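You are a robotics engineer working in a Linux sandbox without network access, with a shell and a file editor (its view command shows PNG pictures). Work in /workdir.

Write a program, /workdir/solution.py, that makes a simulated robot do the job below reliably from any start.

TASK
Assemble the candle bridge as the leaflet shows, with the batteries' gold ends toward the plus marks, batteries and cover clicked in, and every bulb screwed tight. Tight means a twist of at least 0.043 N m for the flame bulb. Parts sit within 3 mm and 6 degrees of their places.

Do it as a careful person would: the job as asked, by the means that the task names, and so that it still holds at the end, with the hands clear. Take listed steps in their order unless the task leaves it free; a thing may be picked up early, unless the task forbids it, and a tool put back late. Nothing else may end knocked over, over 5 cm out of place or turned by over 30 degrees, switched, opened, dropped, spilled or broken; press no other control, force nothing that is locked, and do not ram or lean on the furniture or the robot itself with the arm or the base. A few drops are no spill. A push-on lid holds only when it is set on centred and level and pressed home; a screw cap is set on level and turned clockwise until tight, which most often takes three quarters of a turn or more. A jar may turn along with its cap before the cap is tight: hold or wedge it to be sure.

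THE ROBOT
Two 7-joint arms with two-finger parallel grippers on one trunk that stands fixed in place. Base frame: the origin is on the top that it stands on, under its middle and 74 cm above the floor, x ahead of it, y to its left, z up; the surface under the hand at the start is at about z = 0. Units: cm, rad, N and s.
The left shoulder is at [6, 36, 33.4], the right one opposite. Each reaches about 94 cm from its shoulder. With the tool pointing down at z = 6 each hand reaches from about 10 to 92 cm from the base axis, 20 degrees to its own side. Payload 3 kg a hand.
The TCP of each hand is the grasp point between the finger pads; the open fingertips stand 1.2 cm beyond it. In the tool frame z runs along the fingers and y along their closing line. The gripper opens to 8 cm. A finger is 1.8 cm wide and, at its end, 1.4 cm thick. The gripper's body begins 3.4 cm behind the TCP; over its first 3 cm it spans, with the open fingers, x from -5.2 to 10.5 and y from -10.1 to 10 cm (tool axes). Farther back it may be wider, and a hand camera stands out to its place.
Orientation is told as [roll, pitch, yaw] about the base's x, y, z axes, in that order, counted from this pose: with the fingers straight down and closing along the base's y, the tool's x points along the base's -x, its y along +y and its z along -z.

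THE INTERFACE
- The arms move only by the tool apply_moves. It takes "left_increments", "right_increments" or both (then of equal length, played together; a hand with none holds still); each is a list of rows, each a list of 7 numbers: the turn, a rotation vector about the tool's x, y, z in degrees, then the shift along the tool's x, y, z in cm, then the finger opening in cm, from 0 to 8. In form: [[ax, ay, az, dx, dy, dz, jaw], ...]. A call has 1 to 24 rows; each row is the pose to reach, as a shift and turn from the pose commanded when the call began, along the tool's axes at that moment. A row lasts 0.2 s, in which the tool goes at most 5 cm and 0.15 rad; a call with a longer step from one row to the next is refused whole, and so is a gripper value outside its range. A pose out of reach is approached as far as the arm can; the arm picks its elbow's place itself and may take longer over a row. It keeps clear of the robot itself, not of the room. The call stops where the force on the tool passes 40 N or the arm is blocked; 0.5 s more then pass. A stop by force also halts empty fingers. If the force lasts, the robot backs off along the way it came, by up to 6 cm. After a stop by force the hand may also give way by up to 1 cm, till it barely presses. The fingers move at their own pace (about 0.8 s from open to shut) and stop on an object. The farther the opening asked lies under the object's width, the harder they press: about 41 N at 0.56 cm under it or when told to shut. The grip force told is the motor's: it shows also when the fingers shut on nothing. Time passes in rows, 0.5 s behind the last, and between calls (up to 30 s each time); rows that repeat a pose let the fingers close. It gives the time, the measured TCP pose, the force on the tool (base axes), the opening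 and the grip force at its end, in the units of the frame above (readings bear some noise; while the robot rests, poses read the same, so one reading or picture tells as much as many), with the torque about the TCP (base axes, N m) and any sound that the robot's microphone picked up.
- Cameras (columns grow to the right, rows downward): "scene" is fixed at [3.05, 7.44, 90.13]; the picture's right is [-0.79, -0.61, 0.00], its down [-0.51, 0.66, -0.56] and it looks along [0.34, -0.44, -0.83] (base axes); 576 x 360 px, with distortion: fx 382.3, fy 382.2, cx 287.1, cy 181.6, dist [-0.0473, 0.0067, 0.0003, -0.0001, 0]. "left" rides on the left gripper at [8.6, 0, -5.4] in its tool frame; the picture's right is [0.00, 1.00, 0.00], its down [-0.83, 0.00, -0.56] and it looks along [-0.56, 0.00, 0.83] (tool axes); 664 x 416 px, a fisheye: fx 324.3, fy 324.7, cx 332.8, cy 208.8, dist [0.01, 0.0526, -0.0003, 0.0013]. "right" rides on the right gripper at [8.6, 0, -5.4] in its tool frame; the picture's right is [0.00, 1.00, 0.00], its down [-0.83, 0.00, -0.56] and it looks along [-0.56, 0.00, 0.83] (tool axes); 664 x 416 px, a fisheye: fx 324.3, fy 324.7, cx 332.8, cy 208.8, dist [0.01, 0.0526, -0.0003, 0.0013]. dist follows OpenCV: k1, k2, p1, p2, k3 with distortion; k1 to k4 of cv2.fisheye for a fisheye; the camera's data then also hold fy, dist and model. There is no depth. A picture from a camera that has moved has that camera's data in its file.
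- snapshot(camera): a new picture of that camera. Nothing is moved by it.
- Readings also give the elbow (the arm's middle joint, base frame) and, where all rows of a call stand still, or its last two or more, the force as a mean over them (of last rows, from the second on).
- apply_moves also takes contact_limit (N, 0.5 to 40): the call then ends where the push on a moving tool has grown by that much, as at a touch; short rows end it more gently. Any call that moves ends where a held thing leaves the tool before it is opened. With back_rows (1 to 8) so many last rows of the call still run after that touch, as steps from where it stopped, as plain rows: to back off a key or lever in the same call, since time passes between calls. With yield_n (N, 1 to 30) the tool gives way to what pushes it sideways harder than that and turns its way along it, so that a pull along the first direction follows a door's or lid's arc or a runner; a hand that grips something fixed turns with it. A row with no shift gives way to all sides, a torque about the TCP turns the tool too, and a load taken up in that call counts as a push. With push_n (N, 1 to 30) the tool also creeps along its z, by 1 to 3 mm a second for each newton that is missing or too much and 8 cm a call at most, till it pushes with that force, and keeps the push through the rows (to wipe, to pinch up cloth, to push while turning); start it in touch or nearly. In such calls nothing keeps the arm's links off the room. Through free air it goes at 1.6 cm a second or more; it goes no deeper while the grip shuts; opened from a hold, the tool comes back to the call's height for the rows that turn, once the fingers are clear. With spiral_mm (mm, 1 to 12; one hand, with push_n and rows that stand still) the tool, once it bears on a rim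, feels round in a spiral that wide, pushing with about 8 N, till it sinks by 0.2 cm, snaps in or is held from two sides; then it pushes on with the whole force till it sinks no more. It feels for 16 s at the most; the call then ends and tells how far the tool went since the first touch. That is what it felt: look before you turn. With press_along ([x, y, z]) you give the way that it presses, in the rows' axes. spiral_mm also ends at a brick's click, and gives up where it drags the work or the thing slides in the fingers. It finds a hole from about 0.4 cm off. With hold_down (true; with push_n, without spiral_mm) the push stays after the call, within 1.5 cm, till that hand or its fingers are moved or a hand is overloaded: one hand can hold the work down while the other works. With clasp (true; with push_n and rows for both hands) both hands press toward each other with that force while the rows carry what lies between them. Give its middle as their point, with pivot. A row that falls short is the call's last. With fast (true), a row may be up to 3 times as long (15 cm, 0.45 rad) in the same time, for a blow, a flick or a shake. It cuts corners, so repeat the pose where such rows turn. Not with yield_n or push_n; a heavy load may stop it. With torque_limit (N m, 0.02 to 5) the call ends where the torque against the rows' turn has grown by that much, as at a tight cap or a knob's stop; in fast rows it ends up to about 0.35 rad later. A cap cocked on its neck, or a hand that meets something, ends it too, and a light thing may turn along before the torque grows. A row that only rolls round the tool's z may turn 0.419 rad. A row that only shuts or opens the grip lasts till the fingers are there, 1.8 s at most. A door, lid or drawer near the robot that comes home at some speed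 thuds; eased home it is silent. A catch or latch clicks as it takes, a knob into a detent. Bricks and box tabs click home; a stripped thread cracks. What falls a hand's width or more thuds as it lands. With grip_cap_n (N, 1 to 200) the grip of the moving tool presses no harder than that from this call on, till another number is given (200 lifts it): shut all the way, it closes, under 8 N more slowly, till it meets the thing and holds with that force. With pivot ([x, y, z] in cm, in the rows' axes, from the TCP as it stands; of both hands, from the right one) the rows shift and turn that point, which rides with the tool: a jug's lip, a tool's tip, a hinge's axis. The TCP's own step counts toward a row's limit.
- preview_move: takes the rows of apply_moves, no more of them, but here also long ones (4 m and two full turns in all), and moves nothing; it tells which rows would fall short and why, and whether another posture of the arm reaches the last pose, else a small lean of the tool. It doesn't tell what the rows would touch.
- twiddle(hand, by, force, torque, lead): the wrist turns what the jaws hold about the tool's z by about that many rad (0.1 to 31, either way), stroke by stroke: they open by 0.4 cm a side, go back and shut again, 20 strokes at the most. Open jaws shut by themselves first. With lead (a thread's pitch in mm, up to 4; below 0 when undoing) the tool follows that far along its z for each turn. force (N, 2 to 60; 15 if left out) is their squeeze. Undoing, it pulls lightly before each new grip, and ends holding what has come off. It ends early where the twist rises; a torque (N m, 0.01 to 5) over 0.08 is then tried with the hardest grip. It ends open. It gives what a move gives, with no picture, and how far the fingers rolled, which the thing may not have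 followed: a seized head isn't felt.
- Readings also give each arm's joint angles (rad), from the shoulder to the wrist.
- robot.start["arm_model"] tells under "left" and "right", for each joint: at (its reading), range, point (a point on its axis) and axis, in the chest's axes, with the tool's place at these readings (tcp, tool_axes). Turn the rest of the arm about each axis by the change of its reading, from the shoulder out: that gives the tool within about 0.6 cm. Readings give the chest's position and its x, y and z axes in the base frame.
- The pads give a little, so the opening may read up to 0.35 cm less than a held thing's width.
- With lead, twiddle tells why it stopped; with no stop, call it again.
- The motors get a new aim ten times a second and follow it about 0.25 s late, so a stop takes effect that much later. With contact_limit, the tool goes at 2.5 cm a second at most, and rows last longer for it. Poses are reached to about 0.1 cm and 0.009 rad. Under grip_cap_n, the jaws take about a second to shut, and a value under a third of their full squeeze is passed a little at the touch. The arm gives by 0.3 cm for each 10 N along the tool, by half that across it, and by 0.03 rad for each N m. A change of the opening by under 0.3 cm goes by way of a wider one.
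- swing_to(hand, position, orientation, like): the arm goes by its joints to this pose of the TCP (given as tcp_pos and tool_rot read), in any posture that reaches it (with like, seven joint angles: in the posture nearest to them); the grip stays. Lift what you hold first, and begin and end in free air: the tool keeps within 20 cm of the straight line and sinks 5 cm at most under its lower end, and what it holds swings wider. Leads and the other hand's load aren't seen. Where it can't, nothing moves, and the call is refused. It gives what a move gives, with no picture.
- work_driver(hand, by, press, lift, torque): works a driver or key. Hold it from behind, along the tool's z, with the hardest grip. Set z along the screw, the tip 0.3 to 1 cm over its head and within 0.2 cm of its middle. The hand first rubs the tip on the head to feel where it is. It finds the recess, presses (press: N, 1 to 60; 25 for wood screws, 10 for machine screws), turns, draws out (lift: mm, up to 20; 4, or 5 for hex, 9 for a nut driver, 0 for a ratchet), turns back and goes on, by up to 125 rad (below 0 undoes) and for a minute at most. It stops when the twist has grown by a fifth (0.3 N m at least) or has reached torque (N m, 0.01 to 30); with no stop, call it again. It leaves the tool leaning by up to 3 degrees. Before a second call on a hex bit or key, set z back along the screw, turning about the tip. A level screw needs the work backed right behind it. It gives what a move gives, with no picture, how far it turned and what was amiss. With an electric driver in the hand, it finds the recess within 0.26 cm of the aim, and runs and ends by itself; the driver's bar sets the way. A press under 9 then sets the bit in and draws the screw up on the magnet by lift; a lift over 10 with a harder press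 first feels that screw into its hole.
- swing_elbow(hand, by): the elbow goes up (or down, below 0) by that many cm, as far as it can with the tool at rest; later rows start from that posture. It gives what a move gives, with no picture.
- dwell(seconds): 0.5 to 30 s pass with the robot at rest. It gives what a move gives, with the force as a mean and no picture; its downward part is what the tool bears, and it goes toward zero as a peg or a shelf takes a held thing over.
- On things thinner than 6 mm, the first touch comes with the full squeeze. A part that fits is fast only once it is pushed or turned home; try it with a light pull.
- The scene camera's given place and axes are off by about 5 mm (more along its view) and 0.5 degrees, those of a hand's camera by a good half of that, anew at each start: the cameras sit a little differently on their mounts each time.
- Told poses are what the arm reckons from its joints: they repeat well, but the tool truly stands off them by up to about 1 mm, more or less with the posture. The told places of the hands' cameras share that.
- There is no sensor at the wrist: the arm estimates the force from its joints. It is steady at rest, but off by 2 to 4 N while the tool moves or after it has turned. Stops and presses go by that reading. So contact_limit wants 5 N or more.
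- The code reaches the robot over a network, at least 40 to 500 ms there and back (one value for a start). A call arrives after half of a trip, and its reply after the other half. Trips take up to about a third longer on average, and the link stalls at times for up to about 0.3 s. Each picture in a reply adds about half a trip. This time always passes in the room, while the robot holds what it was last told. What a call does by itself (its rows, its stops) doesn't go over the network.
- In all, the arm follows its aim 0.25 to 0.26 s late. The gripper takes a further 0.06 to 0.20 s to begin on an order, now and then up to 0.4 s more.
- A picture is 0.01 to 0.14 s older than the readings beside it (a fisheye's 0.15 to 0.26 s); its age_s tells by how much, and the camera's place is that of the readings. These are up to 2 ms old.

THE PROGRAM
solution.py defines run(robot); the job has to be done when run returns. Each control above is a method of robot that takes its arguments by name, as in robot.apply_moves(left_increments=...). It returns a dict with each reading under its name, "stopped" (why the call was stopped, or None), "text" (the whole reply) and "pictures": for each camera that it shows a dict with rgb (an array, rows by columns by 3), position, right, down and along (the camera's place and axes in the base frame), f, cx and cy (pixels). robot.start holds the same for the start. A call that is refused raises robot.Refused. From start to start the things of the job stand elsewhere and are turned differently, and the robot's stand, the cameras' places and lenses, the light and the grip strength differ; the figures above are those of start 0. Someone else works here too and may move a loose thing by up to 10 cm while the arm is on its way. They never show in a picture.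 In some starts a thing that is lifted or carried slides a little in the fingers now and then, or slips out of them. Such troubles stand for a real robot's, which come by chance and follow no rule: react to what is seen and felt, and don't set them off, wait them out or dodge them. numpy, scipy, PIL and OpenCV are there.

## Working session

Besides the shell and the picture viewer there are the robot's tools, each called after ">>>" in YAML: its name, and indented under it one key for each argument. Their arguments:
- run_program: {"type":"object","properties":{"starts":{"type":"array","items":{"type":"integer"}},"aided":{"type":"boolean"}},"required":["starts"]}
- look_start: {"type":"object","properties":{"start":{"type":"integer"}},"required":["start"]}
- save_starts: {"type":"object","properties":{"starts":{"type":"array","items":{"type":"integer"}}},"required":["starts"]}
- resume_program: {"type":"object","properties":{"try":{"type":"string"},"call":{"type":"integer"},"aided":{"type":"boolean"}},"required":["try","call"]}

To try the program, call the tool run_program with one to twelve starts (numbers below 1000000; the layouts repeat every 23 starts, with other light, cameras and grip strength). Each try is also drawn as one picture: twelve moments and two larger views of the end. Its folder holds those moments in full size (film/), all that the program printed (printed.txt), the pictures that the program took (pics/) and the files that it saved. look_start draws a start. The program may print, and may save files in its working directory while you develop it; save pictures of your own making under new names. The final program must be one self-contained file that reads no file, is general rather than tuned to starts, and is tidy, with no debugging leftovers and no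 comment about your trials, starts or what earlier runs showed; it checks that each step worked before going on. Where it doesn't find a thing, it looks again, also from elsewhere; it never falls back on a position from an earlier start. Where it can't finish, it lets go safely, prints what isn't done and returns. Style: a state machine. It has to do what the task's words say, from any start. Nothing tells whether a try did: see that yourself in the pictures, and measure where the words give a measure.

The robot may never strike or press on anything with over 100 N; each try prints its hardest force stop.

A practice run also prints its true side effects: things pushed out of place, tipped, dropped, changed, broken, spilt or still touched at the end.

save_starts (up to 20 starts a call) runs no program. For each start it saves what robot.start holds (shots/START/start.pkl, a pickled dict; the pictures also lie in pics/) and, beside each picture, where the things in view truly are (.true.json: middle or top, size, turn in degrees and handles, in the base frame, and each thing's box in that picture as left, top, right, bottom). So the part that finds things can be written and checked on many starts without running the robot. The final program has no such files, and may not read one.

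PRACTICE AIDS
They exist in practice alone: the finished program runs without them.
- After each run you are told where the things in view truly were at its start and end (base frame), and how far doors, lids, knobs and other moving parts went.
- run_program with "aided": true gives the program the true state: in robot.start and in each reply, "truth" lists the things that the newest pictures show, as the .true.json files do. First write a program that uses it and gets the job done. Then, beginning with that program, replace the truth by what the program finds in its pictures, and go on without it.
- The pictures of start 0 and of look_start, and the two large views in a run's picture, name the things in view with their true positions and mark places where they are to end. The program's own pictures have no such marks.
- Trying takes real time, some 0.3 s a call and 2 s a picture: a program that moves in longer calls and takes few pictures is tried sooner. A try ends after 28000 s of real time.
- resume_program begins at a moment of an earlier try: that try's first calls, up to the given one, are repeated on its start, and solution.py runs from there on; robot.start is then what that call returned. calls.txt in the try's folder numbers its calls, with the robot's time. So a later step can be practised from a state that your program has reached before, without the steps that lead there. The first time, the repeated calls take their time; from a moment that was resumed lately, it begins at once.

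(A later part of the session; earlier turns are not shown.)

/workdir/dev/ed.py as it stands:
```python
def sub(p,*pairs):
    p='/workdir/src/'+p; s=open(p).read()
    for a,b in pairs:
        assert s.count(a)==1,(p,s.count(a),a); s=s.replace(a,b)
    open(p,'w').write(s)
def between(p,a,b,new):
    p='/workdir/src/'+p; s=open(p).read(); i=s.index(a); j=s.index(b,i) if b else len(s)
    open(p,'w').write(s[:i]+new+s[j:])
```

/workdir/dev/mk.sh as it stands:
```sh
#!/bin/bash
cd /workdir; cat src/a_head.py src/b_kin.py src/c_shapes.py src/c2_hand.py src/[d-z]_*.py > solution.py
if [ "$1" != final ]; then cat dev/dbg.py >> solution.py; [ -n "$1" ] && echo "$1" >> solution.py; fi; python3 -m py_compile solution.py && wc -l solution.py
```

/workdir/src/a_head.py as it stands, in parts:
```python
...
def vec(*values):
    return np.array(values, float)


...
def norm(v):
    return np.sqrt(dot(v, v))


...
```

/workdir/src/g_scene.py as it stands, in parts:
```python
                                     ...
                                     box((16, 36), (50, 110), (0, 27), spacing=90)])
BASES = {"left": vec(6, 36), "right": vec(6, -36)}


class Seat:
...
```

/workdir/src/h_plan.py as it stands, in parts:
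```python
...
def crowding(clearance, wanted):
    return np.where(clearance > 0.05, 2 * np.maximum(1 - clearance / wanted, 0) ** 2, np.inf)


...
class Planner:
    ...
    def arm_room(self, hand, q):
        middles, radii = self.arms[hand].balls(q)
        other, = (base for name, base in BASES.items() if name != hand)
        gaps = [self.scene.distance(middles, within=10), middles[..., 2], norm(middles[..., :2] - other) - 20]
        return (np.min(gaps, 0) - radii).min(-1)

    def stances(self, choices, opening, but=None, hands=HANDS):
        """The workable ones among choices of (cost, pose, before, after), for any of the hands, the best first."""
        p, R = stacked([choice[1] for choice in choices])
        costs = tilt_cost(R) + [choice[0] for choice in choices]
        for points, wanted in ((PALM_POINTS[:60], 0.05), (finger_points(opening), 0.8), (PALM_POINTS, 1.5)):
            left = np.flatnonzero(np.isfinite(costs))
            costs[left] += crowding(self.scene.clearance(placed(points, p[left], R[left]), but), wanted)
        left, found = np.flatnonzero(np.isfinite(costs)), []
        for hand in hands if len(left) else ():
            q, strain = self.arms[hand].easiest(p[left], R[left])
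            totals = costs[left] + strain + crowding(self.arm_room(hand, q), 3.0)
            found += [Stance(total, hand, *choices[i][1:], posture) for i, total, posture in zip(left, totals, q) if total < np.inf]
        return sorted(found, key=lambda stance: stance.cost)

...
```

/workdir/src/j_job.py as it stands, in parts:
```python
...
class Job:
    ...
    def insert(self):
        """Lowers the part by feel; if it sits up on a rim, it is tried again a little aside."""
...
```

```bash
cd /workdir && pkill -f t22.py; python3 - <<'E'
import sys; sys.path.insert(0,'dev')
from ed import *
sub('h_plan.py',("norm(middles[..., :2] - other) - 20]","norm(middles[..., :2] - other) - 13]"),("crowding(self.arm_room(hand, q), 3.0)","crowding(self.arm_room(hand, q), 2.0)"),
('''        other, = (base for name, base in BASES.items() if name != hand)
''',''),("norm(middles[..., :2] - other)","norm(middles[..., :2] - OTHER_BASE[hand])"),
("            totals = costs[left] + strain + crowding(self.arm_room(hand, q), 2.0)\n","            totals = (costs[left] + strain + crowding(self.arm_room(hand, q), 2.0)\n                      + crowding(norm(p[left, :2] - OTHER_BASE[hand]) - 19, 11))\n"))
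sub('g_scene.py',('''BASES = {"left": vec(6, 36), "right": vec(6, -36)}
''','''BASES = {"left": vec(6, 36), "right": vec(6, -36)}
OTHER_BASE = {"left": BASES["right"], "right": BASES["left"]}
'''))
E
export OMP_NUM_THREADS=1 OPENBLAS_NUM_THREADS=1; rm -f /tmp/fail*; dev/mk.sh; (python3 dev/t22.py 0 1 2 3 4 5 6 7 8 9 10 11 12 13 14 15 16 17 18 19 20 21 22 > /tmp/p1.txt &)
```

```text
1903 solution.py
```

>>> run_program:
  starts: [20,9,1]
  aided: true

```text
start 20: the program ran to its end; ended at 817 s after 543 calls; force stops 0; side effects: none; picture: runs/021_start20/film.png
truly, at the start (base frame, cm): candle bridge middle [33.3, -0.1, 7.4], turned -95.0 degrees; drip ring middle [22.1, 38.8, 0.6], turned -163.0 degrees; candle sleeve middle [20.0, 40.8, 2.9], turned 65.0 degrees; drip ring middle [21.3, 17.0, 0.6], turned 3.0 degrees; candle sleeve middle [25.8, 40.0, 2.9], turned 0.0 degrees; drip ring middle [46.8, -1.6, 0.6], turned 148.0 degrees; candle sleeve middle [17.3, 2.6, 2.9], turned -104.0 degrees; drip ring middle [32.2, 35.7, 0.6], turned -150.0 degrees; candle sleeve middle [15.8, 8.8, 2.9], turned 81.0 degrees; drip ring middle [43.8, 32.3, 0.6], turned -14.0 degrees; candle sleeve middle [22.6, 9.2, 2.9], turned 5.0 degrees; flame bulb middle [9.8, -13.0, 2.6], turned 119.0 degrees; flame bulb middle [57.1, -21.6, 2.6], turned -135.0 degrees; flame bulb middle [23.3, -30.0, 2.6], turned -172.0 degrees; flame bulb middle [12.5, -19.9, 2.6], turned -150.0 degrees; flame bulb middle [19.9, -9.7, 2.6], turned -39.0 degrees
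truly, at the end (base frame, cm): candle bridge middle [33.3, -0.1, 7.4], turned -95.0 degrees; drip ring middle [22.1, 38.8, 0.6], turned -163.0 degrees; candle sleeve middle [12.0, -4.0, 2.9], turned 109.0 degrees; drip ring middle [37.8, 11.6, 6.2], turned -162.0 degrees; candle sleeve middle [25.8, 40.0, 2.9], turned 0.0 degrees; drip ring middle [37.8, 11.5, 7.3], turned 142.0 degrees; candle sleeve middle [17.3, 2.6, 2.9], turned -104.0 degrees; drip ring middle [37.8, 11.5, 5.1], turned 0.0 degrees; candle sleeve middle [15.8, 8.8, 2.9], turned 81.0 degrees; drip ring middle [37.8, 11.6, 4.0], turned 73.0 degrees; candle sleeve middle [22.6, 9.2, 2.9], turned 5.0 degrees; flame bulb middle [9.8, -13.0, 2.6], turned 119.0 degrees; flame bulb middle [57.1, -21.6, 2.6], turned -135.0 degrees; flame bulb middle [23.3, -30.0, 2.6], turned -172.0 degrees; flame bulb middle [12.5, -19.9, 2.6], turned -150.0 degrees; flame bulb middle [19.9, -9.7, 2.6], turned -39.0 degrees
done: battery at -3 cm
done: battery at +3 cm
done: cover at +0 cm
pick: the fingers closed to 0.0 cm at the drip ring
the drip ring at -12 cm is not on its seat
the drip ring at -12 cm is not on its seat
the drip ring at -12 cm is not on its seat
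the drip ring at -12 cm is not on its seat
not done: drip ring at -12 cm, drip ring at +12 cm, drip ring at -6 cm, drip ring at +6 cm, drip ring at +0 cm, sleeve at -12 cm, sleeve at +12 cm, sleeve at -6 cm, sleeve at +6 cm, sleeve at +0 cm, bulb at -12 cm, bulb at +12 cm, bulb at -6 cm, bulb at +6 cm, bulb at +0 cm

start 9: the program ran to its end; ended at 554 s after 324 calls; force stops 0; side effects: none; picture: runs/021_start9/film.png
truly, at the start (base frame, cm): candle bridge middle [33.1, -10.1, 7.4], turned 92.0 degrees; drip ring middle [49.7, 24.2, 0.6], turned -106.0 degrees; candle sleeve middle [49.6, 3.3, 2.9], turned 95.0 degrees; drip ring middle [21.4, -16.6, 0.6], turned 157.0 degrees; candle sleeve middle [44.1, 10.2, 1.0], turned -177.0 degrees; drip ring middle [15.0, 15.2, 0.6], turned 27.0 degrees; candle sleeve middle [56.0, 26.4, 2.9], turned 160.0 degrees; drip ring middle [31.3, 25.8, 0.6], turned -112.0 degrees; candle sleeve middle [21.9, 6.8, 2.9], turned 73.0 degrees; drip ring middle [48.2, 7.1, 0.6], turned -163.0 degrees; candle sleeve middle [30.3, 29.9, 2.9], turned 28.0 degrees; flame bulb middle [28.4, 9.9, 2.6], turned -56.0 degrees; flame bulb middle [45.7, -12.9, 2.6], turned 7.0 degrees; flame bulb middle [44.4, -22.4, 2.6], turned -142.0 degrees; flame bulb middle [53.8, -35.1, 2.6], turned 163.0 degrees; flame bulb middle [42.8, -47.1, 2.6], turned -64.0 degrees
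truly, at the end (base frame, cm): candle bridge middle [33.1, -10.1, 7.4], turned 92.0 degrees; drip ring middle [49.7, 24.2, 0.6], turned -106.0 degrees; candle sleeve middle [49.6, 3.3, 2.9], turned 95.0 degrees; drip ring middle [21.4, -16.6, 0.6], turned 157.0 degrees; candle sleeve middle [44.1, 10.2, 1.0], turned -177.0 degrees; drip ring middle [15.0, 15.2, 0.6], turned 27.0 degrees; drip ring middle [31.3, 25.8, 0.6], turned -112.0 degrees; candle sleeve middle [21.9, 6.8, 2.9], turned 73.0 degrees; drip ring middle [48.2, 7.1, 0.6], turned -163.0 degrees; candle sleeve middle [30.3, 29.9, 2.9], turned 28.0 degrees; flame bulb middle [28.4, 9.9, 2.6], turned -56.0 degrees; flame bulb middle [45.7, -12.9, 2.6], turned 7.0 degrees; flame bulb middle [44.4, -22.4, 2.6], turned -142.0 degrees; flame bulb middle [53.8, -35.1, 2.6], turned 163.0 degrees; flame bulb middle [42.8, -47.1, 2.6], turned -64.0 degrees; battery cover middle [35.9, -10.4, 4.0], turned -84.0 degrees
done: battery at -3 cm
done: battery at +3 cm
the cover at +0 cm is not on its seat
no way to the cover at +0 cm yet
no way to the cover at +0 cm yet
no way to the cover at +0 cm yet
no way to the cover at +0 cm yet
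no way to the cover at +0 cm yet
no way to the cover at +0 cm yet
no way to the cover at +0 cm yet
not done: cover at +0 cm, drip ring at -12 cm, drip ring at +12 cm, drip ring at -6 cm, drip ring at +6 cm, drip ring at +0 cm, sleeve at -12 cm, sleeve at +12 cm, sleeve at -6 cm, sleeve at +6 cm, sleeve at +0 cm, bulb at -12 cm, bulb at +12 cm, bulb at -6 cm, bulb at +6 cm, bulb at +0 cm

start 1: the program ran to its end; ended at 730 s after 506 calls; force stops 0; side effects: none; picture: runs/021_start1/film.png
truly, at the start (base frame, cm): candle bridge middle [35.3, -6.7, 7.4], turned 83.0 degrees; drip ring middle [16.7, 0.6, 0.6], turned -70.0 degrees; candle sleeve middle [27.5, 17.7, 2.9], turned -80.0 degrees; drip ring middle [46.0, 22.8, 0.6], turned -94.0 degrees; candle sleeve middle [52.9, 21.6, 2.9], turned 56.0 degrees; drip ring middle [16.7, 21.9, 0.6], turned -23.0 degrees; candle sleeve middle [51.2, -13.8, 2.9], turned 60.0 degrees; drip ring middle [16.4, 9.4, 0.6], turned 171.0 degrees; candle sleeve middle [17.9, 15.0, 1.0], turned -13.0 degrees; drip ring middle [48.3, 6.7, 0.6], turned -138.0 degrees; candle sleeve middle [42.3, 24.4, 2.9], turned -154.0 degrees; flame bulb middle [48.3, -1.4, 2.6], turned 171.0 degrees; flame bulb middle [48.1, -21.8, 2.6], turned 170.0 degrees; flame bulb middle [18.3, -18.3, 2.6], turned -67.0 degrees; flame bulb middle [35.6, -38.4, 2.6], turned 106.0 degrees; battery middle [45.5, -49.5, 1.3], turned 18.0 degrees
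truly, at the end (base frame, cm): candle bridge middle [35.2, -6.8, 7.4], turned 83.0 degrees; drip ring middle [30.2, -18.2, 4.0], turned 5.0 degrees; candle sleeve middle [27.5, 17.7, 2.9], turned -80.0 degrees; drip ring middle [30.3, -18.3, 6.2], turned -94.0 degrees; candle sleeve middle [52.9, 21.6, 2.9], turned 56.0 degrees; drip ring middle [16.7, 21.9, 0.6], turned -23.0 degrees; candle sleeve middle [51.2, -13.8, 2.9], turned 60.0 degrees; drip ring middle [30.3, -18.2, 5.1], turned -144.0 degrees; candle sleeve middle [17.9, 15.0, 1.0], turned -13.0 degrees; drip ring middle [30.3, -18.2, 7.3], turned -86.0 degrees; candle sleeve middle [42.3, 24.4, 2.9], turned -154.0 degrees; flame bulb middle [48.3, -1.4, 2.6], turned 171.0 degrees; flame bulb middle [48.1, -21.8, 2.6], turned 170.0 degrees; flame bulb middle [18.3, -18.3, 2.6], turned -67.0 degrees; flame bulb middle [7.4, -11.7, 2.6], turned -140.0 degrees; flame bulb middle [35.6, -38.4, 2.6], turned 106.0 degrees
done: battery at -3 cm
done: battery at +3 cm
done: cover at +0 cm
the drip ring at -12 cm is not on its seat
carry: stopped (left hand): the held thing left the tool; the commanded pose is now the measured one
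the drip ring at -12 cm is not on its seat
the drip ring at -12 cm is not on its seat
the drip ring at -12 cm is not on its seat
not done: drip ring at -12 cm, drip ring at +12 cm, drip ring at -6 cm, drip ring at +6 cm, drip ring at +0 cm, sleeve at -12 cm, sleeve at +12 cm, sleeve at -6 cm, sleeve at +6 cm, sleeve at +0 cm, bulb at -12 cm, bulb at +12 cm, bulb at -6 cm, bulb at +6 cm, bulb at +0 cm
```

```bash
cd /workdir; cat > dev/lg.sh <<'E'
#!/bin/bash
# lg.sh RUN 'start-regex' [nlines] [width] : log from the first match on, surveys shortened
awk -v pat="$2" '$0~pat{f=1} f' /workdir/runs/$1/dbg.txt | awk '/^SURVEY/{s=1;print;next} /^[A-Z]/{s=0} {if(!s||$0!~/^ #/)print}' | sed 's/ g=[0-9.]*//; s/, /,/g; s/ cpu=.*//' | cut -c1-${4:-150} | head -${3:-60}
E
chmod +x dev/lg.sh; dev/lg.sh 021_start20 '^LOOK drip' 75; cat /tmp/p1.txt | cut -c1-250
```

```text
LOOK drip ring at -12 cm
 #145 swing r t=216 p=[29.55,0.1,30.03] r=[0.0,0.0,-0.09] F=[0.9,0.8,0.0] o=6.03 [0.9,-0.3,0.1,2.5,0.0,1.0,1.1] 
 #146 swing r t=218 p=[48.71,-40.19,36.06] r=[0.0,-0.0,-0.54] F=[-0.4,1.4,1.5] o=6.03 [-0.1,-0.4,-0.0,2.4,-0.0,1.1,0.4] 
 #147 swing r t=221 p=[21.03,-75.03,42.04] r=[0.0,0.0,-1.0] F=[0.2,0.9,1.0] o=6.03 [-1.0,-0.4,-0.1,2.3,-0.1,1.3,-0.1] 
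 #148 swing l t=224 p=[41.3,57.32,31.72] r=[-0.0,0.0,-0.55] F=[0.7,-0.4,-1.0] o=4.98 [-0.4,-0.4,-0.1,2.5,-0.0,1.0,-1.1] 
 #149 swing l t=226 p=[43.73,32.17,22.22] r=[0.0,0.0,-2.1] F=[-1.0,0.1,2.7] o=4.98 [0.1,-0.3,-0.0,2.7,-0.0,0.7,-2.0] 
 #150 swing l t=227 p=[43.77,32.27,14.42] r=[0.0,-0.0,-2.09] F=[-1.2,-0.4,1.1] o=4.98 [0.1,-0.1,-0.0,2.8,0.0,0.5,-2.0] 
 #152 snap 29 
   drip ring ev=0.65 p=[43.83,32.23,0.55] ax=[-0.0,-0.0,1.0] err=[0.03,-0.07,-0.05] tilt=0 
 #153 apply l t=230 p=[43.82,32.24,8.35] r=[-0.0,0.0,-2.09] F=[0.0,1.0,1.7] o=4.77  
 #155 snap 30 
   drip ring ev=0.50 p=[43.82,32.19,0.55] ax=[0.0,0.0,1.0] err=[0.02,-0.11,-0.05] tilt=0 
 #156 apply l t=233 p=[43.84,32.17,5.44] r=[0.0,-0.0,-2.09] F=[-0.3,-0.4,0.0] o=4.77  
PICK drip ring at -12 cm
 #157 apply* l t=235 p=[43.74,32.17,1.39] r=[0.0,0.01,-2.1] F=[0.0,0.9,1.8] o=4.77  
 #158 apply l t=237 p=[43.74,32.17,1.38] r=[0.0,0.01,-2.1] F=[0.0,1.1,2.1] o=0.0  
  TROUBLE the fingers closed to 0.0 cm at the drip ring
RECOVER drip ring at -12 cm
 #160 apply l t=240 p=[43.74,32.17,1.39] r=[0.0,0.01,-2.1] F=[-0.1,1.3,1.8] o=3.0  
 #161 apply l t=242 p=[43.8,32.23,9.34] r=[0.0,0.01,-2.1] F=[-1.0,1.7,2.2] o=3.0  
CHOOSE drip ring at -12 cm
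   left cost=0.1 drip ring at [43.8,32.2,0.6] grip=0 seat
LOOK drip ring at -12 cm
 #162 swing l t=244 p=[43.85,32.25,14.42] r=[0.0,-0.0,-1.05] F=[0.3,0.6,0.4] o=3.0 [0.1,-0.1,-0.0,2.8,0.0,0.5,-0.9] 
 #164 snap 31 
   drip ring ev=0.00 p=[43.66,32.17,0.55] ax=[-0.0,0.0,1.0] err=[-9.84,-0.73,-0.05] tilt=0 
CHOOSE drip ring at -12 cm
   left cost=0.1 drip ring at [53.6,32.8,0.6] grip=0 seat
LOOK drip ring at -12 cm
 #165 swing l t=247 p=[53.55,32.8,14.37] r=[0.0,0.0,-0.52] F=[0.5,1.0,0.2] o=3.0 [0.1,0.1,-0.0,2.5,0.0,0.5,-0.5] 
 #167 snap 32 
   drip ring ev=0.69 p=[53.55,32.76,0.55] ax=[-0.0,0.0,1.0] err=[0.05,-0.14,-0.05] tilt=0 
 #168 apply l t=250 p=[53.58,32.81,8.31] r=[-0.0,0.0,-0.52] F=[1.6,0.9,-1.2] o=4.8  
 #170 snap 33 
   drip ring ev=0.62 p=[53.56,32.75,0.55] ax=[0.0,-0.0,1.0] err=[0.06,-0.15,-0.05] tilt=0 
 #171 apply l t=253 p=[53.58,32.75,5.45] r=[0.0,0.0,-0.52] F=[0.3,0.3,0.5] o=4.8  
PICK drip ring at -12 cm
 #172 apply* l t=255 p=[53.57,32.7,1.4] r=[-0.0,-0.01,-0.52] F=[-0.2,1.5,-0.3] o=4.8  
 #173 apply l t=256 p=[53.56,32.71,1.39] r=[-0.0,-0.01,-0.52] F=[-0.2,1.2,-0.6] o=3.87  
 #174 apply l t=258 p=[53.5,32.7,7.36] r=[-0.0,-0.0,-0.52] F=[1.8,-1.2,-1.9] o=3.87  
 #176 snap 34 
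   held d=[-0.03,-0.0,-0.12] rot=[0.0,0.02,0.0] ev=0.38 err=[0.05,-0.22,0.12] tilt=0
CARRY drip ring at -12 cm
 #177 swing l t=263 p=[37.78,11.56,17.81] r=[0.0,-0.0,1.04] F=[2.5,3.3,-2.1] o=3.87 [0.6,-0.2,0.0,2.7,0.0,0.6,1.7] 
ALIGN drip ring at -12 cm
 #179 snap 35 
   held d=[-0.03,0.01,-0.12] rot=[0.0,0.02,0.0] ev=0.41 err=[-0.03,-0.02,0.08] tilt=0
   bridge agree=0.73 p=[33.26,-0.2,-0.04] err=[-0.04,-0.1,-0.04] tilt=0 yaw=-94.9/-95.0
 #180 apply l t=266 p=[37.72,11.46,12.66] r=[-0.01,-0.02,1.04] F=[2.7,0.9,-2.9] o=3.87  
 #182 snap 36 
   held d=[-0.02,0.0,-0.13] rot=[0.0,0.02,0.0] ev=0.35 err=[-0.05,-0.0,0.14] tilt=1
   bridge agree=0.68 p=[33.27,-0.2,-0.01] err=[-0.03,-0.1,-0.01] tilt=0 yaw=-94.8/-95.0
 #183 apply l t=268 p=[37.8,11.35,12.63] r=[0.0,-0.02,1.04] F=[2.7,1.3,-2.9] o=3.87  
INSERT drip ring at -12 cm
 #184 apply* l t=270 p=[37.79,11.42,11.05] r=[0.0,-0.02,1.04] F=[-0.6,0.9,0.5] o=3.87  
 #185 apply* l t=272 p=[37.76,11.36,8.28] r=[0.0,-0.02,1.04] F=[-1.8,0.9,0.7] o=3.84  
RELEASE drip ring at -12 cm
 #186 apply l t=273 p=[37.76,11.36,8.28] r=[0.0,-0.02,1.04] F=[-0.8,-0.6,0.9] o=4.86  
 #187 apply l t=275 p=[37.83,11.29,16.25] r=[0.0,-0.02,1.04] F=[-1.2,-2.1,-0.6] o=4.86  
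CHECK drip ring at -12 cm
 #189 snap 37 
   bridge agree=0.67 p=[33.27,-0.19,-0.02] err=[-0.03,-0.09,-0.02] tilt=0 yaw=-95.0/-95.0
   drip ring ev=0.00 p=[37.76,11.37,4.12] ax=[-0.0,-0.01,1.0] err=[-0.04,-0.23,0.12] tilt=0 off=[-0.03,-0.1,0.19]
   drip ring ev=0.00 p=[37.75,11.35,4.17] ax=[-0.0,-0.0,1.0] err=[-0.05,-0.25,0.17] tilt=0 
CHOOSE drip ring at -12 cm
SURVEY drip ring at -12 cm
   bridge agree=0.76 p=[33.21,-0.12,0.05] err=[-0.09,-0.02,0.05] tilt=0 yaw=-94.8/-95.0
CHOOSE drip ring at -12 cm
   right cost=0.5 drip ring at [32.1,35.7,0.6] grip=0 seat
LOOK drip ring at -12 cm
 #216 swing r t=321 p=[42.2,11.11,31.78] r=[0.3,-0.02,2.7] F=[1.3,-0.5,-2.4] o=6.03 [0.7,0.4,0.3,1.6,-0.1,1.5,-1.7] 
 swing_to REFUSED : it found no way there; nothing moved [32.1,35.7,14.4] [1.02,0.93,0.32,1.17,-0.29,1.09,-3.36]
 #217 swing r t=323 p=[39.29,24.54,23.82] r=[0.09,-0.12,-2.57] F=[0.7,-0.2,-2.9] o=6.03 [0.8,0.6,0.4,1.4,-0.2,1.3,-2.5] 
 swing_to REFUSED : it found no way there; nothing moved [32.1,35.7,14.4] [1.02,0.93,0.32,1.17,-0.29,1.09,-3.36]
 #218 swing r t=325 p=[36.15,30.59,19.35] r=[0.01,-0.07,-2.07] F=[1.1,-0.8,-3.2] o=6.03 [0.9,0.8,0.3,1.3,-0.3,1.2,-2.9] 
0 37s 11s [18 11  3  1  0  1  1  1]  |bat r r3.5(15/15) |cov r2.3(0/0) |dri r3.8(0/0P) r l2.4(14/15) r l |sle r2.8(30/30) r2.3(30/30) r2.6(30/60) r3.1(30/60) r3.5(15/75) |bul r3.5(0/0P) r r2.7(30/30) r r
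1 16s 6s [21 11  4]  |bat r r |cov r4.2(0/0p) |dri l r l l l2.7(30/30) |sle l l l r l2.5(30/59) |bul l l l l r3.1(14/15p)
2 18s 6s [17 14  2  1  1  0  0  1]  |bat r l |cov r4.4(0/0~p) |dri l l r l l2.9(14/14p) |sle r l r l2.6(30/59) r2.9(15/75) |bul r l l l r2.5(30/29)
3 31s 11s [20 16]  |bat r l |cov r4.9(17/0~) |dri r l r r l5.4(14/15~p) |sle l l l r l2.7(30/59) |bul l r l l2.6(14/15) l2.8(0/0)
4 30s 9s [19 15  3  3]  |bat r4.5(15/0p) [bat r7.2(45/45p)] r |cov r3.4(0/0) |dri l l l2.2(15/15) [sle l2.4(29/29)] [sle l1.9(29/29)] l2.4(15/15) NONE |sle l l r l l |bul l l l r2.7(0/0p) l2.5(14/15)
5 30s 12s [22  5  1  1  1  2  2]  |bat r3.9(0/0P) r5.3(15/0P) |cov NONE |dri l r l r r4.0(30/30~) |sle l r l r r3.3(30/30) |bul l r r2.4(14/15) r r5.2(59/59)
6 64s 42s [12  9  4  4  2  0  1  0  1]  |bat r4.8(15/0P) l4.3(15/0) |cov [cov r4.1(0/0p)] l3.4(0/0) |dri!route1 r2.9(14/14) l l2.4(14/14) l l4.8(29/29) |sle!route0!route1 r2.2(14/14) l l!route0 r l2.8(30/29) |bul!route1 r3.6(14/14) l l2.8(15/14) l r2
7 34s 18s [18 13  0  1  0  1  2  1]  |bat r r |cov l3.3(0/0) |dri r l r r l |sle r r l l l5.9(15/75) |bul r l l l r3.1(0/0p)
8 32s 10s [17 16  5]  |bat r3.8(0/0P) l3.8(0/0) |cov [cov r4.3(0/0p)] l2.9(0/0) |dri l2.3(14/15) l l l l2.8(15/15) |sle l l l l r2.7(30/59) |bul l3.1(15/15) l r2.8(29/30) r r2.4(15/15)
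9 11s 2s [23 12  1]  |bat r r2.3(30/0) |cov l3.3(0/0) |dri l r l r l |sle l r l r l2.2(44/45) |bul l r l r l
10 17s 8s [13 14  4  2  2  0  1]  |bat r r5.4(15/0~) |cov r4.2(0/0) |dri l l r l l2.5(15/15p) |sle l l l r l |bul l l l l l2.6(14/15)
11 24s 9s [19 17  3  0  0  0  1]  |bat r [bat r4.7(17/15p)] l |cov r |dri r l r l2.3(14/14p) [sle l0.5(0/0)] l |sle l r l r l2.1(30/29) |bul r l l r5.2(51/45) r5.0(60/59)
12 42s 22s [15 12  0  2  2  1  1  2]  |bat r3.2(15/0P) r5.5(15/0P) |cov r4.2(0/0P) |dri l l l!route0 r3.2(30/30) l3.3(30/30) |sle l l l l r |bul l l r3.0(29/30) r4.9(29/30) r5.1(59/59)
13 30s 11s [20 12  5  1  0  0  0  1]  |bat l [bat l1.9(0/0)] l |cov!route1 r6.3(17/0~) |dri r l r2.2(0/0) l3.5(29/30~) [sle r1.8(1/15)] r |sle l l r l2.6(29/30) r3.3(30/60) |bul l l r l r2.6(29/30)
14 24s 5s [19 14  3]  |bat [bat r1.0(15/15)] r NONE |cov l2.9(0/0) |dri l l l l l3.9(14/15p) |sle l r r l2.4(30/59) r2.8(30/59) |bul l l r l r
15 36s 13s [17 12  4  2  2  1]  |bat l r |cov r5.6(0/0~p) |dri r r l2.7(30/29) l2.9(14/14p) l6.4(45/44~) |sle l l l l [sle r4.3(30/30)] l5.5(30/59p) |bul l r r l r
16 54s 9s [29  6  2  2  1]  |bat l r3.3(13/30) |cov r3.6(0/0P) |dri r2.3(29/29) l r3.9(29/29) r3.5(29/29) [sle l0.3(14/14)] r3.2(30/29) |sle r l r2.2(29/29) l [sle r4.2(14/14p)] r2.0(29/29) |bul r3.1(29/29) l r3.5(30/29) r3.0(30/29) r3.8(29/29)
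17 17s 5s [18 17  1  1  1]  |bat r [bat r4.4(55/45)] l |cov r6.5(17/0~) |dri r r l l l |sle l l l r r2.4(28/59) |bul r r l l r2.1(15/15)
18 30s 13s [23 10  2  1  0  1  1]  |bat r r4.0(0/0P) |cov r3.3(0/0P) |dri r r2.1(14/15) r2.6(15/15p) r3.6(15/15p) [sle l0.0(0/0)] r |sle r r r r r2.7(45/45) |bul r r2.6(14/15) r r r2.2(15/15)
19 19s 6s [19 13  5  1]  |bat r r |cov r3.1(0/0p) |dri r l l l2.8(29/30) [dri l6.2(0/0~)] l |sle l l r r l2.9(44/45) |bul r l r l l
20 35s 16s [18 14  2  2  2]  |bat r l2.9(0/30) |cov l2.3(0/0) |dri l r r l [sle l3.7(14/14p)] l4.9(0/0p) |sle r l r r l |bul l l2.0(0/0) r2.6(0/0) r3.0(0/0p) r3.3(0/0p)
21 17s 5s [21 11  6  1  1]  |bat r [bat r2.5(17/15)] l |cov l2.2(0/0) |dri r l r l [dri l10.8(45/45~P)] l |sle r l r l2.3(29/30) l2.5(30/59) |bul r l r l l
22 26s 16s [18 12  4  2  1]  |bat r2.6(15/0P) [bat r4.3(0/0p)] l2.0(0/0) |cov!route1 r3.4(0/0P) |dri l l l l l |sle l l l l l |bul r r l l2.6(0/0) r5.0(44/45)
```

```bash
cd /workdir; ls; wc -l src/*
```

```text
__pycache__
dev
pics
runs
shots
solution.py
src
start0
v
  129 src/a_head.py
  121 src/b_kin.py
   30 src/c2_hand.py
  143 src/c_shapes.py
  281 src/d_view.py
  136 src/e_find.py
   63 src/f_table.py
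  110 src/g_scene.py
  322 src/h_plan.py
  110 src/i_hand.py
  396 src/j_job.py
 1841 total
```

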